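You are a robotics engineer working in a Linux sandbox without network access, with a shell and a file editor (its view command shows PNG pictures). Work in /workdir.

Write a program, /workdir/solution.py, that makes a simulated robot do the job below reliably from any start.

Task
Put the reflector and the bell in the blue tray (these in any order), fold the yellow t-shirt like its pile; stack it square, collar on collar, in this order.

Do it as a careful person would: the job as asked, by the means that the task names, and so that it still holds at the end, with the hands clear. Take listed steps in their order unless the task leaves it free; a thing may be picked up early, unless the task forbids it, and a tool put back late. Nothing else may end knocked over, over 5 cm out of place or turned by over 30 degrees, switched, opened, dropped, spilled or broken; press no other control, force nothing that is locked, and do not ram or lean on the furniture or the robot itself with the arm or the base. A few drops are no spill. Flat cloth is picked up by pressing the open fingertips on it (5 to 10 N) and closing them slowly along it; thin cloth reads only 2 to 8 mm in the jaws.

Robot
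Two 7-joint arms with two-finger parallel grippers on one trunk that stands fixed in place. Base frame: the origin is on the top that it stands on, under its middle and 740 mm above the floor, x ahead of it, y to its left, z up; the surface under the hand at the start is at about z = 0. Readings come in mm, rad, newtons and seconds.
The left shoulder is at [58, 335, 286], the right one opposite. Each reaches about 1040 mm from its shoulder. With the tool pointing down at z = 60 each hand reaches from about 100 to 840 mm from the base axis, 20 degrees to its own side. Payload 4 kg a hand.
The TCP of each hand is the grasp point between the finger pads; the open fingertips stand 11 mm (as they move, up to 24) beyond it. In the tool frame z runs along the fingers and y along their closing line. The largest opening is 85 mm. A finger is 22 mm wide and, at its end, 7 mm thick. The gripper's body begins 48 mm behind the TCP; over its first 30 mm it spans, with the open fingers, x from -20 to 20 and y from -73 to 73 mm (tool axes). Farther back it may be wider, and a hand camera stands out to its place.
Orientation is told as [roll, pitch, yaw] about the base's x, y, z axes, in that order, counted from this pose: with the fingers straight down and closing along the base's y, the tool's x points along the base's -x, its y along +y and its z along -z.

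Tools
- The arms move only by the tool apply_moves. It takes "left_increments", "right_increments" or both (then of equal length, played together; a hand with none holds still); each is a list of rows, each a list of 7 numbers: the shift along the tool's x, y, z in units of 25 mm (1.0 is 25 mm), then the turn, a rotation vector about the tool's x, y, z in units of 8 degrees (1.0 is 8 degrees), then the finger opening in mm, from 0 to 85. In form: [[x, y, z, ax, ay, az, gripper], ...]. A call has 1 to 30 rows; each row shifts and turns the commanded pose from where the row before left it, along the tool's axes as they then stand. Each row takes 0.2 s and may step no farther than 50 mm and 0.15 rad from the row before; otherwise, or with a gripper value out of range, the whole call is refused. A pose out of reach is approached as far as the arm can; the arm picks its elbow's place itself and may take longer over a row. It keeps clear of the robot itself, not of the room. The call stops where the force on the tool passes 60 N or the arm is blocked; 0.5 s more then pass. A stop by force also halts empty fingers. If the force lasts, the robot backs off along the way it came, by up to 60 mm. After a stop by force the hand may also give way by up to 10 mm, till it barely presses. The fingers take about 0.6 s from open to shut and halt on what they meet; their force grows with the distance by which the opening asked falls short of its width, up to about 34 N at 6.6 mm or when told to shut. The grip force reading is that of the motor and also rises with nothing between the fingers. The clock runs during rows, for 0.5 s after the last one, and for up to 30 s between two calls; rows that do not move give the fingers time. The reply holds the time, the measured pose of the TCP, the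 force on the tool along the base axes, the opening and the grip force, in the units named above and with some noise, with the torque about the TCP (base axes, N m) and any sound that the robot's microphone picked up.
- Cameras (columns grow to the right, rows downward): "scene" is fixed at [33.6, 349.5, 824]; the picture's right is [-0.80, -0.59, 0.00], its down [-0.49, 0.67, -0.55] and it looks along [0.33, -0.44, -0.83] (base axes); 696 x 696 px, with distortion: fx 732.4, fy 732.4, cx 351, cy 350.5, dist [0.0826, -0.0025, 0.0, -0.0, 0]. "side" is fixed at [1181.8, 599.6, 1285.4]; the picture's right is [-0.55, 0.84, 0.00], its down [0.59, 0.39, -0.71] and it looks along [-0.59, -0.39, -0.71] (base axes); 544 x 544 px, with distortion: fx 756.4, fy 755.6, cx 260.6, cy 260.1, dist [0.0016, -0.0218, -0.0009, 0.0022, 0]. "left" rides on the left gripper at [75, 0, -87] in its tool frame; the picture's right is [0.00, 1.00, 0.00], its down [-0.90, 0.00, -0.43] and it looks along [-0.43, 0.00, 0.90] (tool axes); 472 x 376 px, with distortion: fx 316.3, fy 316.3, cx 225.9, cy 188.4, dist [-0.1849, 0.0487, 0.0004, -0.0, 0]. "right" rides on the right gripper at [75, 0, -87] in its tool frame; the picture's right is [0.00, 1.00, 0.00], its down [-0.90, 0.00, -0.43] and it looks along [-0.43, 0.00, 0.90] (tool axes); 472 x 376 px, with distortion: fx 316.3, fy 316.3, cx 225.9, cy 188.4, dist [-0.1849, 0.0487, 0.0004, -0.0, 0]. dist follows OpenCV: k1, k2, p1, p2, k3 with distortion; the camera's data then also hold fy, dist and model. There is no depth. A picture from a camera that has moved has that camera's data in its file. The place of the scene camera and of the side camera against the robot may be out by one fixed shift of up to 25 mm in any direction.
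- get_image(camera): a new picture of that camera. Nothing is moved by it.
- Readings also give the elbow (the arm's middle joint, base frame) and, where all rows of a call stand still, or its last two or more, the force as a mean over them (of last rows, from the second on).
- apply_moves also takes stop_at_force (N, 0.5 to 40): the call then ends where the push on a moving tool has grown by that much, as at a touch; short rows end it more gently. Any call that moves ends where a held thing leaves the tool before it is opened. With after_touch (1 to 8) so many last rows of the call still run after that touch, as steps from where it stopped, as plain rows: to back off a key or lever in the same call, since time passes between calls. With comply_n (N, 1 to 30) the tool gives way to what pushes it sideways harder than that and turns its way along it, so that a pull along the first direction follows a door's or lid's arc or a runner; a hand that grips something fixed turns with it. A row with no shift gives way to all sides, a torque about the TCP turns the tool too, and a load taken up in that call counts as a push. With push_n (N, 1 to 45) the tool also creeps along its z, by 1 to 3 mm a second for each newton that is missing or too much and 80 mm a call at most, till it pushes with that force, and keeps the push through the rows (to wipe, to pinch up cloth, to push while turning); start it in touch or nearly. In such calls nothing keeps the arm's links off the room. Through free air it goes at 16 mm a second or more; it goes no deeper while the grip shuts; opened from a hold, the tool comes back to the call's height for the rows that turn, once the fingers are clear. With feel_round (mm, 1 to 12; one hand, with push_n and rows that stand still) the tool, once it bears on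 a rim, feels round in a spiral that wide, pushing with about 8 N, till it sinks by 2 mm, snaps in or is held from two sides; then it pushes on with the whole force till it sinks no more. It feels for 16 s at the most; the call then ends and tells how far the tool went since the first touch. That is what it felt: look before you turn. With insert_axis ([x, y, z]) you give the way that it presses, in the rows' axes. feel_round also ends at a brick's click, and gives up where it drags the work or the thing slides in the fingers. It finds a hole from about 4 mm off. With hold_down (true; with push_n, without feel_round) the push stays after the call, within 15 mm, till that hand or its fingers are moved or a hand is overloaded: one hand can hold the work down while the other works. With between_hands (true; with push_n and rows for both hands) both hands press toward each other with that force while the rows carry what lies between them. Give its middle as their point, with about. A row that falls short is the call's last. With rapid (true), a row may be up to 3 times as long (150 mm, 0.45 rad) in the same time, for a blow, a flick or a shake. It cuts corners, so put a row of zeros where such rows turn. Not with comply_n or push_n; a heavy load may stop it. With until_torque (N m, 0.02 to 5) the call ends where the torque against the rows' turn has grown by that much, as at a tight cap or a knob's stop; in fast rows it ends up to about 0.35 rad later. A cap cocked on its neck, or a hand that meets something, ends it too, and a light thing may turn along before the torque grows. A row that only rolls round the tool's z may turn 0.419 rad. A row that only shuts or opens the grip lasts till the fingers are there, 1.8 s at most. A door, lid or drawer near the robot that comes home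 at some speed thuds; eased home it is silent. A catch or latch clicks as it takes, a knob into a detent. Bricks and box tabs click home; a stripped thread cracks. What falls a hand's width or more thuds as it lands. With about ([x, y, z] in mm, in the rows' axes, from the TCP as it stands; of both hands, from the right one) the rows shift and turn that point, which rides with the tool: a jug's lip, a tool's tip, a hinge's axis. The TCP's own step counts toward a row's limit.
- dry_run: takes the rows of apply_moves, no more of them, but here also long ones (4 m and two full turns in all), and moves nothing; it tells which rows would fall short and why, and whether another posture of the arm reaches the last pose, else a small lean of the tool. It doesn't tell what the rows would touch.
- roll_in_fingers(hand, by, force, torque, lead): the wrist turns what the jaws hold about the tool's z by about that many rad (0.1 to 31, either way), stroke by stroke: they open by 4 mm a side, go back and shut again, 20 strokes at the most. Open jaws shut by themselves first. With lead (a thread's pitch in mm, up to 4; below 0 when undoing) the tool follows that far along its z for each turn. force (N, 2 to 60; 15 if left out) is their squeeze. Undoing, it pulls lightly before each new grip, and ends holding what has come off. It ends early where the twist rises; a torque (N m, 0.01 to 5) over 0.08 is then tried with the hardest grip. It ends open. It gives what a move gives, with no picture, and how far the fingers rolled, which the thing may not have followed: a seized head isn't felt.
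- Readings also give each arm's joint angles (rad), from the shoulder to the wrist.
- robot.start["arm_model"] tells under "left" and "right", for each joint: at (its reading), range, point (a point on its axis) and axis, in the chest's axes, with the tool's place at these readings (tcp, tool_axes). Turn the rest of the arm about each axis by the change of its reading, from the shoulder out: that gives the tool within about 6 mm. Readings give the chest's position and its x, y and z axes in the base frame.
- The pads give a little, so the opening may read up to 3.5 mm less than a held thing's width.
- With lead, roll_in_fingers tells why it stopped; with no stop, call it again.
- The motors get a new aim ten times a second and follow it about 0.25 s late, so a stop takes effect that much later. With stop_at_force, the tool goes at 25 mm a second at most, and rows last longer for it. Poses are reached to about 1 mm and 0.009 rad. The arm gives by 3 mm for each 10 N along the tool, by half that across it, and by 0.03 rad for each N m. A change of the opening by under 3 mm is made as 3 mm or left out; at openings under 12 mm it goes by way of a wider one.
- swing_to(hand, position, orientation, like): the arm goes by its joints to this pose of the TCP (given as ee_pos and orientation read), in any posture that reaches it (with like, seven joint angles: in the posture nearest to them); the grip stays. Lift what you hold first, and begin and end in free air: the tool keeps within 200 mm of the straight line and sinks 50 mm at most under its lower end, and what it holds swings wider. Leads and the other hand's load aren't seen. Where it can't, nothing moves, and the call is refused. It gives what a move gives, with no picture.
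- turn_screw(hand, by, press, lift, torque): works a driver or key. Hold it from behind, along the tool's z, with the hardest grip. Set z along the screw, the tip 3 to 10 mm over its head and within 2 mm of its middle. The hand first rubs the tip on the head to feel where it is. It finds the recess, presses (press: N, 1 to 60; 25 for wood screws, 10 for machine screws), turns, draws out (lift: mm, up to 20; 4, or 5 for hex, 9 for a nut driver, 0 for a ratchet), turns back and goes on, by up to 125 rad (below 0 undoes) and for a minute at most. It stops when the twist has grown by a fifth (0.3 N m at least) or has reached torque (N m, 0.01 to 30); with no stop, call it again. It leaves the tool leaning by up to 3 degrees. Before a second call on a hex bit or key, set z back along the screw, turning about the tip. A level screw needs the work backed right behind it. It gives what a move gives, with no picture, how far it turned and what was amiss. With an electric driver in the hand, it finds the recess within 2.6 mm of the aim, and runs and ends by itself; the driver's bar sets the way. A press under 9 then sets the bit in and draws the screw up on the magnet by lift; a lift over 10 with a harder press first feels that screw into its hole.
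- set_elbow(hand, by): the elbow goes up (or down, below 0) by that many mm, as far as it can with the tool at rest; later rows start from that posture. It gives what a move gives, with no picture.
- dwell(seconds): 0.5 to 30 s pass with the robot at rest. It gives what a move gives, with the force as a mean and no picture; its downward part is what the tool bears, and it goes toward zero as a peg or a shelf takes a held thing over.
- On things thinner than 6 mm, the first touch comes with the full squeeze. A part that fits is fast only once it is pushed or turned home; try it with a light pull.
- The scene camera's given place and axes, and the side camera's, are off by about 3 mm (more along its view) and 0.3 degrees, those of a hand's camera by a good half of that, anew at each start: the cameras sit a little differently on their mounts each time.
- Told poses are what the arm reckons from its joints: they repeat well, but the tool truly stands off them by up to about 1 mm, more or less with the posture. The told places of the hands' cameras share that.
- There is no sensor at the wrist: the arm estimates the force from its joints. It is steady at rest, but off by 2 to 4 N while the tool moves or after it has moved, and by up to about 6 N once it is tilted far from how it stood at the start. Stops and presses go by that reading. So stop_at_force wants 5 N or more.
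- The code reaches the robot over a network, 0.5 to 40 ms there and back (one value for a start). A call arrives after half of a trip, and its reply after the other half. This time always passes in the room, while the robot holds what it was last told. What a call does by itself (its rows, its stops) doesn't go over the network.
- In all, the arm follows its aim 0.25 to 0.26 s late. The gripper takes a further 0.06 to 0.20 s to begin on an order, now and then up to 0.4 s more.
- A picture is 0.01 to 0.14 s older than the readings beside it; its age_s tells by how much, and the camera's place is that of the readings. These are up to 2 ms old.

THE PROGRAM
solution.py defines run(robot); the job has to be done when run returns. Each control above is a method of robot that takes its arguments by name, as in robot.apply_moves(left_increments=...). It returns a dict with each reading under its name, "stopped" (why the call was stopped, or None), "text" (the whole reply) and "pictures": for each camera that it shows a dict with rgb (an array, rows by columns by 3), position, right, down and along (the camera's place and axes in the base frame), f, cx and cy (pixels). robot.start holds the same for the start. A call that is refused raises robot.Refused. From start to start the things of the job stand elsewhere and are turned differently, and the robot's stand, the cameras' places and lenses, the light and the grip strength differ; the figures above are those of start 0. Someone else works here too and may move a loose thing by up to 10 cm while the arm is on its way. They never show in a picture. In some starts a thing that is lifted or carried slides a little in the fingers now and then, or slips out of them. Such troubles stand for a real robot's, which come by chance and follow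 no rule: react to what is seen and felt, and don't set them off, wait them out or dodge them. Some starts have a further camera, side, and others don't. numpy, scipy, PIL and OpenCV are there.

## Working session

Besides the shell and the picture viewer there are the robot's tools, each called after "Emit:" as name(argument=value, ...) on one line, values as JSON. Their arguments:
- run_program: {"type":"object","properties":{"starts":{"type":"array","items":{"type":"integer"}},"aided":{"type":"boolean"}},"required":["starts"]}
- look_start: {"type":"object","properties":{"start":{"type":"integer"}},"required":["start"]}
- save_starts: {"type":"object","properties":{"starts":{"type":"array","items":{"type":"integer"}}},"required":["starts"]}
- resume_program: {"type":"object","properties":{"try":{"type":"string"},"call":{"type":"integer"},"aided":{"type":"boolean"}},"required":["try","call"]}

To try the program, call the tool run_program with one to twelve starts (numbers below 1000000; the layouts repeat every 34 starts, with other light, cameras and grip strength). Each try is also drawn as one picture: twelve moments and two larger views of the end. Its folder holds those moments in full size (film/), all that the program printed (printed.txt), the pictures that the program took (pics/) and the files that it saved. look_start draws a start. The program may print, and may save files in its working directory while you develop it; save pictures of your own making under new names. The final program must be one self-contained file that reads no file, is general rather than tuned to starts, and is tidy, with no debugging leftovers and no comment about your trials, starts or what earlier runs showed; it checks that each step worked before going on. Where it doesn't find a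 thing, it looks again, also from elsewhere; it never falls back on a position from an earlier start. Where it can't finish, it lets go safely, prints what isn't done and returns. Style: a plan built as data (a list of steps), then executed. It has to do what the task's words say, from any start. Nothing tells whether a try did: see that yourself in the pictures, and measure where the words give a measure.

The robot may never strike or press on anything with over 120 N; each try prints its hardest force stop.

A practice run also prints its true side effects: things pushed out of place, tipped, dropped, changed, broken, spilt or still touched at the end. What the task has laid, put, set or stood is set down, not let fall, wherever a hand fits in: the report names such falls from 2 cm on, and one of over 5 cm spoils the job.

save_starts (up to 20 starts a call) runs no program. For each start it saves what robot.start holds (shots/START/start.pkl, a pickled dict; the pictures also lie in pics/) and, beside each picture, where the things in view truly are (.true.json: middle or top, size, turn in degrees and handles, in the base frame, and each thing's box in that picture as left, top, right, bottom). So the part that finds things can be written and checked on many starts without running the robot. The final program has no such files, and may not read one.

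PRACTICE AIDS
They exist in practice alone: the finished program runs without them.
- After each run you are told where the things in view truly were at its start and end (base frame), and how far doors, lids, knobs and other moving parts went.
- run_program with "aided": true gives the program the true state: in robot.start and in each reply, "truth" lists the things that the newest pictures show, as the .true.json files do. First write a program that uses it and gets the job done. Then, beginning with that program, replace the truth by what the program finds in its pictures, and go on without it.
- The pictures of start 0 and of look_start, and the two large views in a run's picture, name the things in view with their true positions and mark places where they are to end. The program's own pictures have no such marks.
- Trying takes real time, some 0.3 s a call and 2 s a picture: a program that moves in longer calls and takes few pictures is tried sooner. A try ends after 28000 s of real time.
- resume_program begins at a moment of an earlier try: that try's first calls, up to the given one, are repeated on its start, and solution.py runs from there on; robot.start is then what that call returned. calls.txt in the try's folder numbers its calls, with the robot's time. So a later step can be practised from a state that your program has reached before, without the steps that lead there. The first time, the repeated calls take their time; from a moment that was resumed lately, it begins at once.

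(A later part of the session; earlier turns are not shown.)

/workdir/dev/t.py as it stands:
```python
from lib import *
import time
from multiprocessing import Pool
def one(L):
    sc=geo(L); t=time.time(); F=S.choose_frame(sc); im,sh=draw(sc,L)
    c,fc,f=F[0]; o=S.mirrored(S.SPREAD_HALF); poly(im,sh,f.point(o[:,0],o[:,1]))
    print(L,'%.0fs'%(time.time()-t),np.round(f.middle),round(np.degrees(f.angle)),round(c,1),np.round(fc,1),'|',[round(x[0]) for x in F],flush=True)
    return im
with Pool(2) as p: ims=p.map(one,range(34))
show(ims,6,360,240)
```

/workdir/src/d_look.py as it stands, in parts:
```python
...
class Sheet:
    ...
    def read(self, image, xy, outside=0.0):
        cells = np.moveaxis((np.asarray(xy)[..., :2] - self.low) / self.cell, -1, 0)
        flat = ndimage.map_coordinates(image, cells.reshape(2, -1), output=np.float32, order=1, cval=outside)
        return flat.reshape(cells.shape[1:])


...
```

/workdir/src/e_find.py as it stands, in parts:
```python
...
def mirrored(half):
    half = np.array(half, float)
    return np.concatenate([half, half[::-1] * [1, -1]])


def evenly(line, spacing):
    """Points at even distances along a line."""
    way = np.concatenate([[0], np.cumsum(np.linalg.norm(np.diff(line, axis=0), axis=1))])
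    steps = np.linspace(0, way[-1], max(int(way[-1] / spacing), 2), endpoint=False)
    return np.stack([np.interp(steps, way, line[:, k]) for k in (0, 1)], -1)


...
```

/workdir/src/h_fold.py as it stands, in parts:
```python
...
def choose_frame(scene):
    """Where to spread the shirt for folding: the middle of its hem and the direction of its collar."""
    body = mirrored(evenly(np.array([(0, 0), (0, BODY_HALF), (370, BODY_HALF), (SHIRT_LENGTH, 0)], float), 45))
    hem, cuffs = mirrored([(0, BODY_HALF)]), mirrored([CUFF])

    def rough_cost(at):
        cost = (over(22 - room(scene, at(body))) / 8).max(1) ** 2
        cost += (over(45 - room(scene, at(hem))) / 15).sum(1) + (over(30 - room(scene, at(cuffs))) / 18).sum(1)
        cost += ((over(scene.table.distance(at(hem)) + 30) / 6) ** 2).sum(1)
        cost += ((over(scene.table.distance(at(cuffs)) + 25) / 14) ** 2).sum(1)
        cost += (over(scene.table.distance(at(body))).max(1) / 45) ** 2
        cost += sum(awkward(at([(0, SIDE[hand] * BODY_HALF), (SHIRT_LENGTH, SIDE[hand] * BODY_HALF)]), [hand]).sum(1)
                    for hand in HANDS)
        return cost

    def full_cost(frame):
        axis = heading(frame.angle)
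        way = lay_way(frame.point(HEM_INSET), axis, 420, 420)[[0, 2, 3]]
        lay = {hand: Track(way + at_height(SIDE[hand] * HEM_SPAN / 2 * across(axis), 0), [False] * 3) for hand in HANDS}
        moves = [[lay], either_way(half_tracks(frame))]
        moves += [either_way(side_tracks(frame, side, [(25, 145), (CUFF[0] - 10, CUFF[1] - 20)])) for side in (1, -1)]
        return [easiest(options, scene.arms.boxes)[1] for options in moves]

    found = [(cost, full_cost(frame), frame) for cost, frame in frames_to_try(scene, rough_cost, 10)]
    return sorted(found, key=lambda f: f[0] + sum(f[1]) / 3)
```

View /workdir/view/m.jpg

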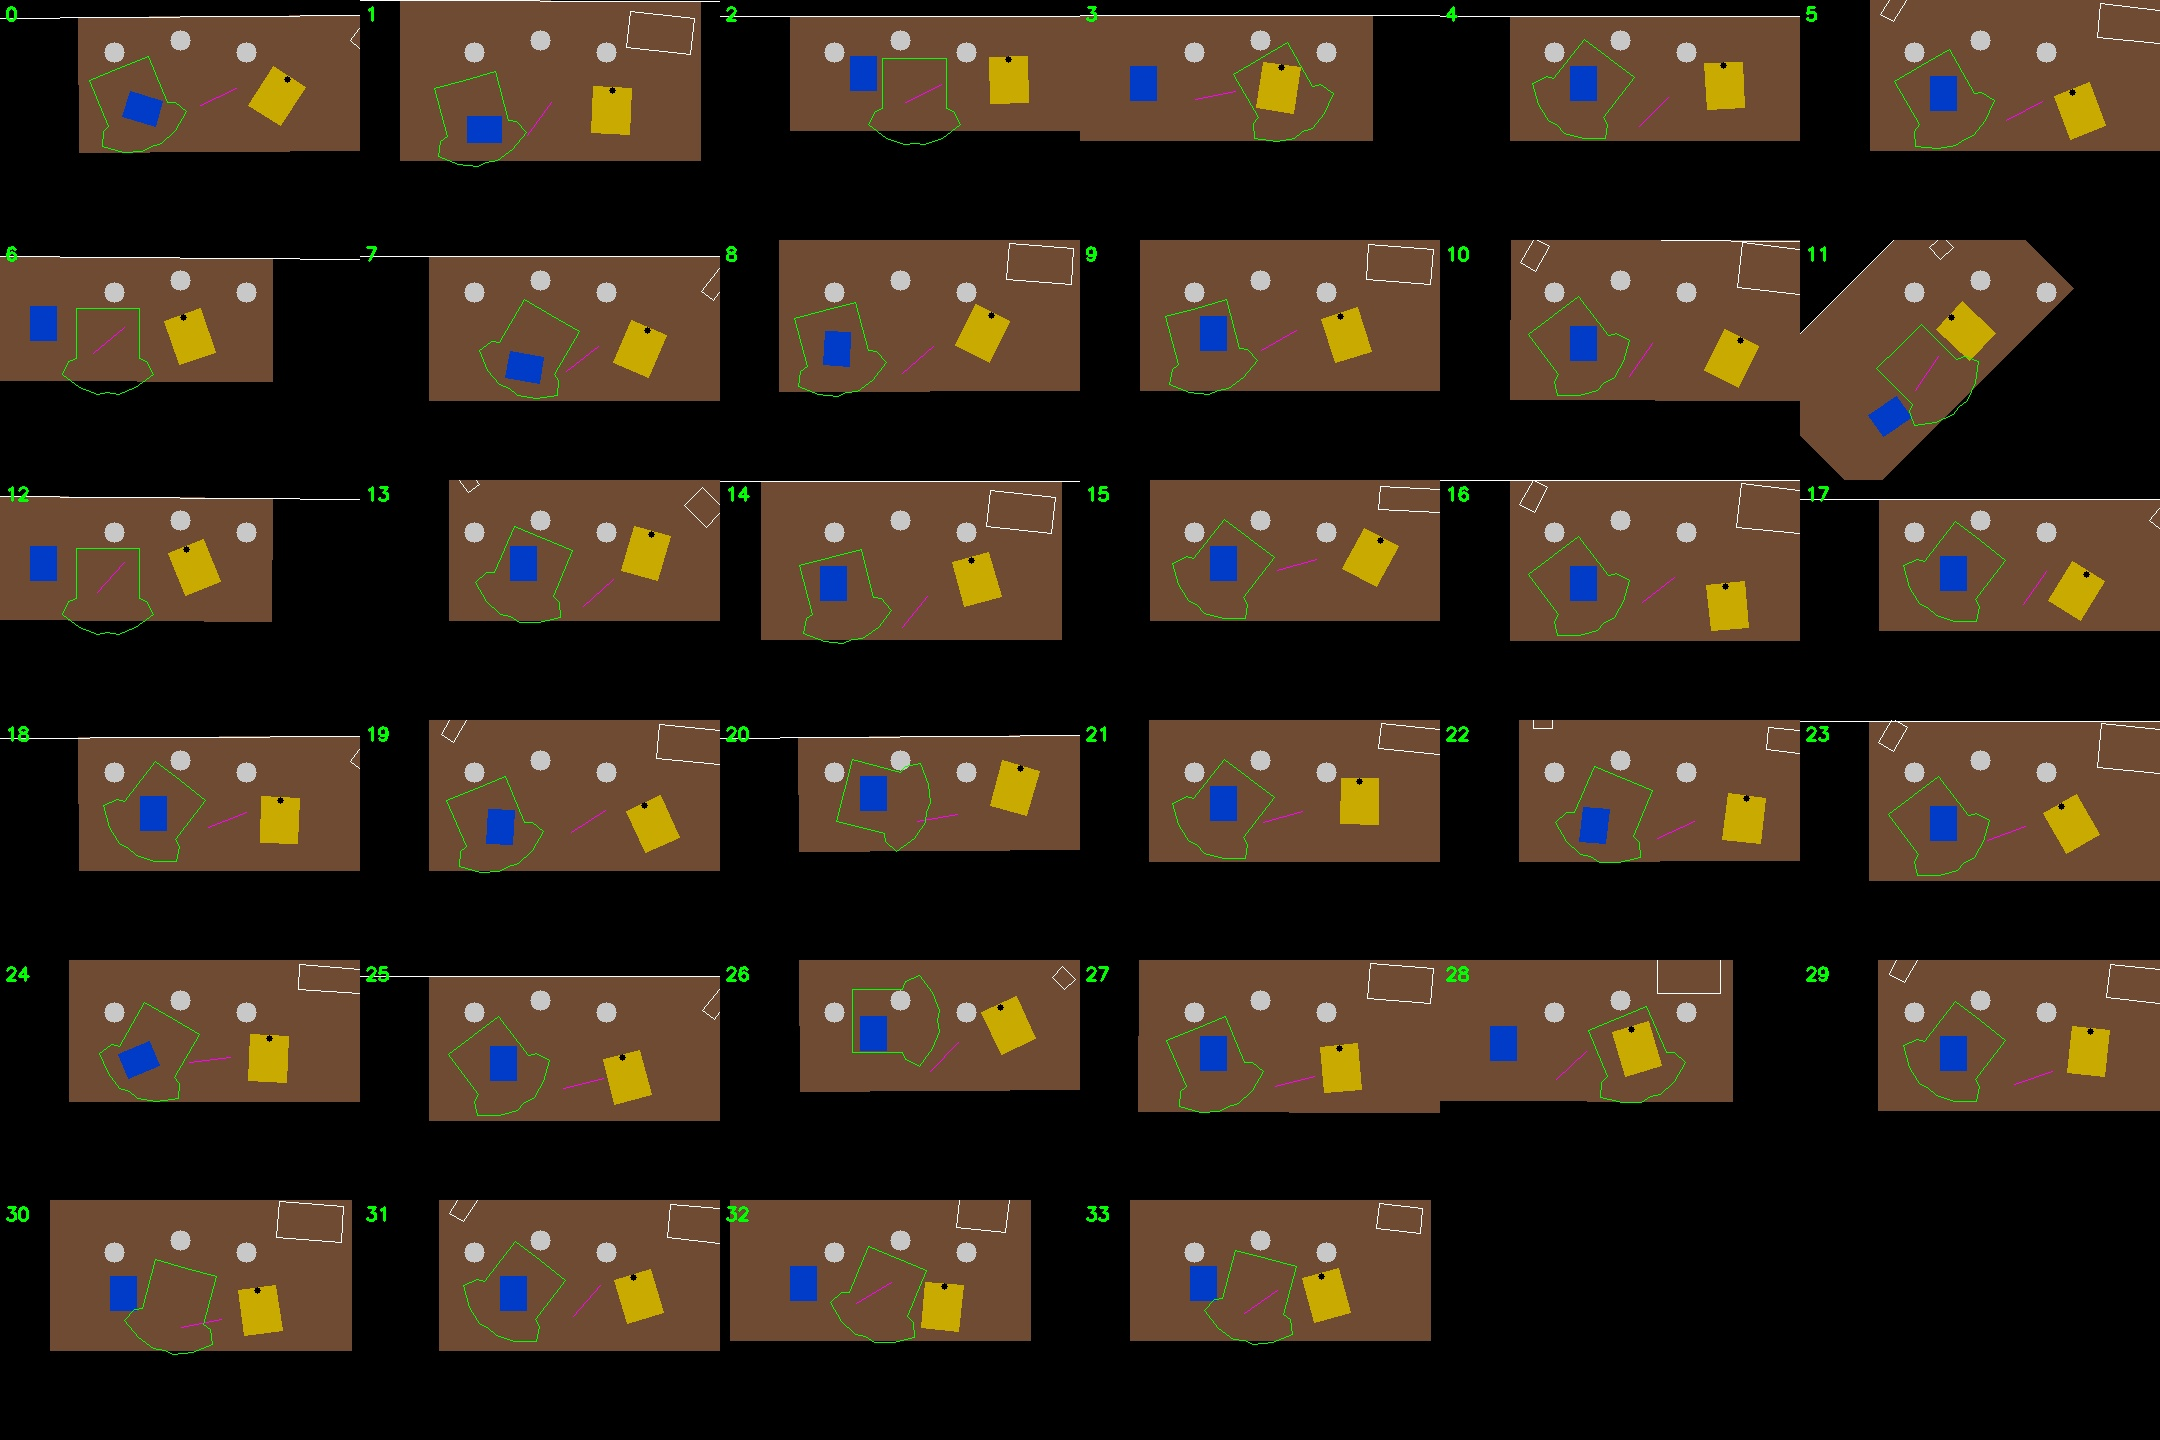

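```bash
cd /workdir && python3 - <<'E'
s=open('src/h_fold.py').read()
s=s.replace('''    body = mirrored(evenly(np.array([(0, 0), (0, BODY_HALF), (370, BODY_HALF), (SHIRT_LENGTH, 0)], float), 45))
''','''    body = [(SHIRT_LENGTH, 0), *itertools.product(np.linspace(0, 370, 9), np.linspace(-BODY_HALF, BODY_HALF, 7))]
''')
open('src/h_fold.py','w').write(s)
E
OMP_NUM_THREADS=1 OPENBLAS_NUM_THREADS=1 timeout 570 python3 dev/t.py | sort -n
```

```text
0 26s [150.  42.] 15 2.9 [1.  3.8 0.1 0.2] | [3, 3, 1, 3, 2, 4, 4, 2, 2, 2]
1 29s [198. -28.] 7 1.2 [0.9 3.1 0.1 0.1] | [1, 2, 2, 0, 1, 1, 1, 1, 2, 2]
2 26s [90. 70.] 0 7.8 [0.9 5.4 0.4 0.8] | [8, 12, 16, 19, 20, 21, 19, 10, 15, 18]
3 25s [ 126. -294.] 7 4.1 [0.8 2.  0.4 2. ] | [4, 6, 5, 6, 8, 8, 9, 10, 9, 10]
4 25s [114.  84.] -7 4.7 [0.9 5.1 0.3 0.3] | [5, 4, 6, 7, 5, 7, 4, 7, 6, 4]
5 30s [150. 112.] -15 3.0 [0.8 2.6 0.3 0.3] | [3, 3, 3, 3, 3, 3, 2, 2, 3, 3]
6 25s [ 138. -364.] 0 3.9 [1.  1.8 0.6 3. ] | [4, 5, 4, 6, 7, 9, 9, 9, 8, 9]
7 28s [210. 196.] 0 3.7 [1.2 2.1 0.8 0.1] | [4, 1, 1, 4, 2, 4, 4, 4, 2, 3]
8 27s [150. -28.] 15 1.8 [0.7 3.1 0.1 0.1] | [2, 2, 2, 2, 2, 2, 2, 1, 2, 2]
9 27s [138.  70.] -15 2.1 [0.7 2.8 0.2 0.2] | [2, 3, 3, 2, 3, 3, 2, 2, 2, 2]
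10 27s [186. 308.] -22 0.6 [0.6 1.1 1.6 0.3] | [1, 0, 0, 1, 0, 0, 0, 1, 0, 0]
11 26s [ 174. -420.] 15 0.4 [0.8 1.8 0.7 3.8] | [0, 0, 1, 2, 2, 1, 1, 1, 2, 2]
12 25s [ 138. -364.] 0 4.0 [1.  1.8 0.6 3. ] | [4, 4, 4, 6, 6, 7, 8, 10, 10, 9]
13 28s [126. 224.] -7 6.1 [1.  2.7 1.2 0.3] | [6, 6, 8, 9, 10, 13, 15, 14, 15, 16]
14 27s [174. -70.] 22 0.8 [0.8 2.3 0.4 0.2] | [1, 1, 1, 1, 0, 1, 1, 1, 1, 1]
15 25s [114.  84.] -7 4.5 [0.9 5.1 0.3 0.3] | [5, 4, 4, 6, 6, 6, 6, 3, 5, 3]
16 28s [174. 294.] -38 0.4 [0.4 1.8 0.9 1.7] | [0, 1, 0, 0, 0, 1, 0, 1, 0, 0]
17 27s [150. 224.] -15 2.9 [0.7 2.  0.6 0.3] | [3, 3, 4, 4, 4, 4, 5, 5, 5, 6]
18 27s [150. 196.] -15 3.3 [0.7 2.1 0.4 0.4] | [3, 4, 5, 5, 5, 5, 5, 6, 6, 1]
19 27s [126.  14.] 30 1.5 [1.1 3.8 0.6 0.4] | [2, 2, 1, 2, 1, 1, 1, 0, 2, 1]
20 25s [102. 112.] 0 13.1 [1.  5.4 0.6 1.2] | [13, 18, 21, 20, 22, 23, 23, 26, 26, 20]
21 25s [114.  84.] -7 4.4 [0.9 5.1 0.3 0.3] | [4, 4, 6, 6, 6, 5, 6, 6, 3, 6]
22 26s [126. 294.] -7 4.3 [0.8 2.  2.  0.4] | [4, 4, 3, 4, 6, 6, 8, 8, 8, 4]
23 26s [198. 112.] -15 1.3 [0.8 2.2 0.2 0.2] | [1, 2, 2, 2, 2, 3, 3, 3, 3, 3]
24 24s [ 90. -14.] 22 3.3 [1.1 4.8 2.5 0.3] | [3, 4, 5, 5, 5, 6, 7, 7, 6, 6]
25 26s [198. 112.] -15 1.3 [0.8 2.2 0.2 0.2] | [1, 2, 2, 2, 2, 3, 3, 3, 3, 2]
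26 24s [102. 112.] 0 13.6 [1.  5.4 0.6 1.2] | [14, 20, 22, 21, 23, 24, 25, 27, 29, 21]
27 25s [150.  70.] -15 1.9 [0.7 2.7 0.1 0.2] | [2, 3, 2, 3, 3, 3, 3, 3, 3, 2]
28 23s [ 126. -294.] 7 3.9 [0.8 2.  0.4 2. ] | [4, 6, 5, 6, 9, 9, 8, 10, 11, 13]
29 25s [150. 252.] -15 2.5 [0.6 2.1 1.1 0.2] | [2, 3, 4, 4, 4, 4, 4, 4, 1, 4]
30 25s [138.  28.] -15 1.8 [0.7 3.3 0.2 0.2] | [2, 2, 2, 3, 3, 3, 3, 1, 3, 2]
31 27s [150. 168.] -15 3.2 [0.8 2.2 0.3 0.4] | [3, 4, 5, 5, 5, 6, 6, 6, 6, 6]
32 26s [ 90. -14.] -22 2.4 [1.  4.9 0.2 0.6] | [2, 4, 4, 6, 5, 4, 3, 2, 6, 3]
33 26s [90. 28.] -15 2.6 [0.9 4.9 0.2 0.4] | [3, 4, 3, 5, 4, 6, 7, 7, 8, 6]
```

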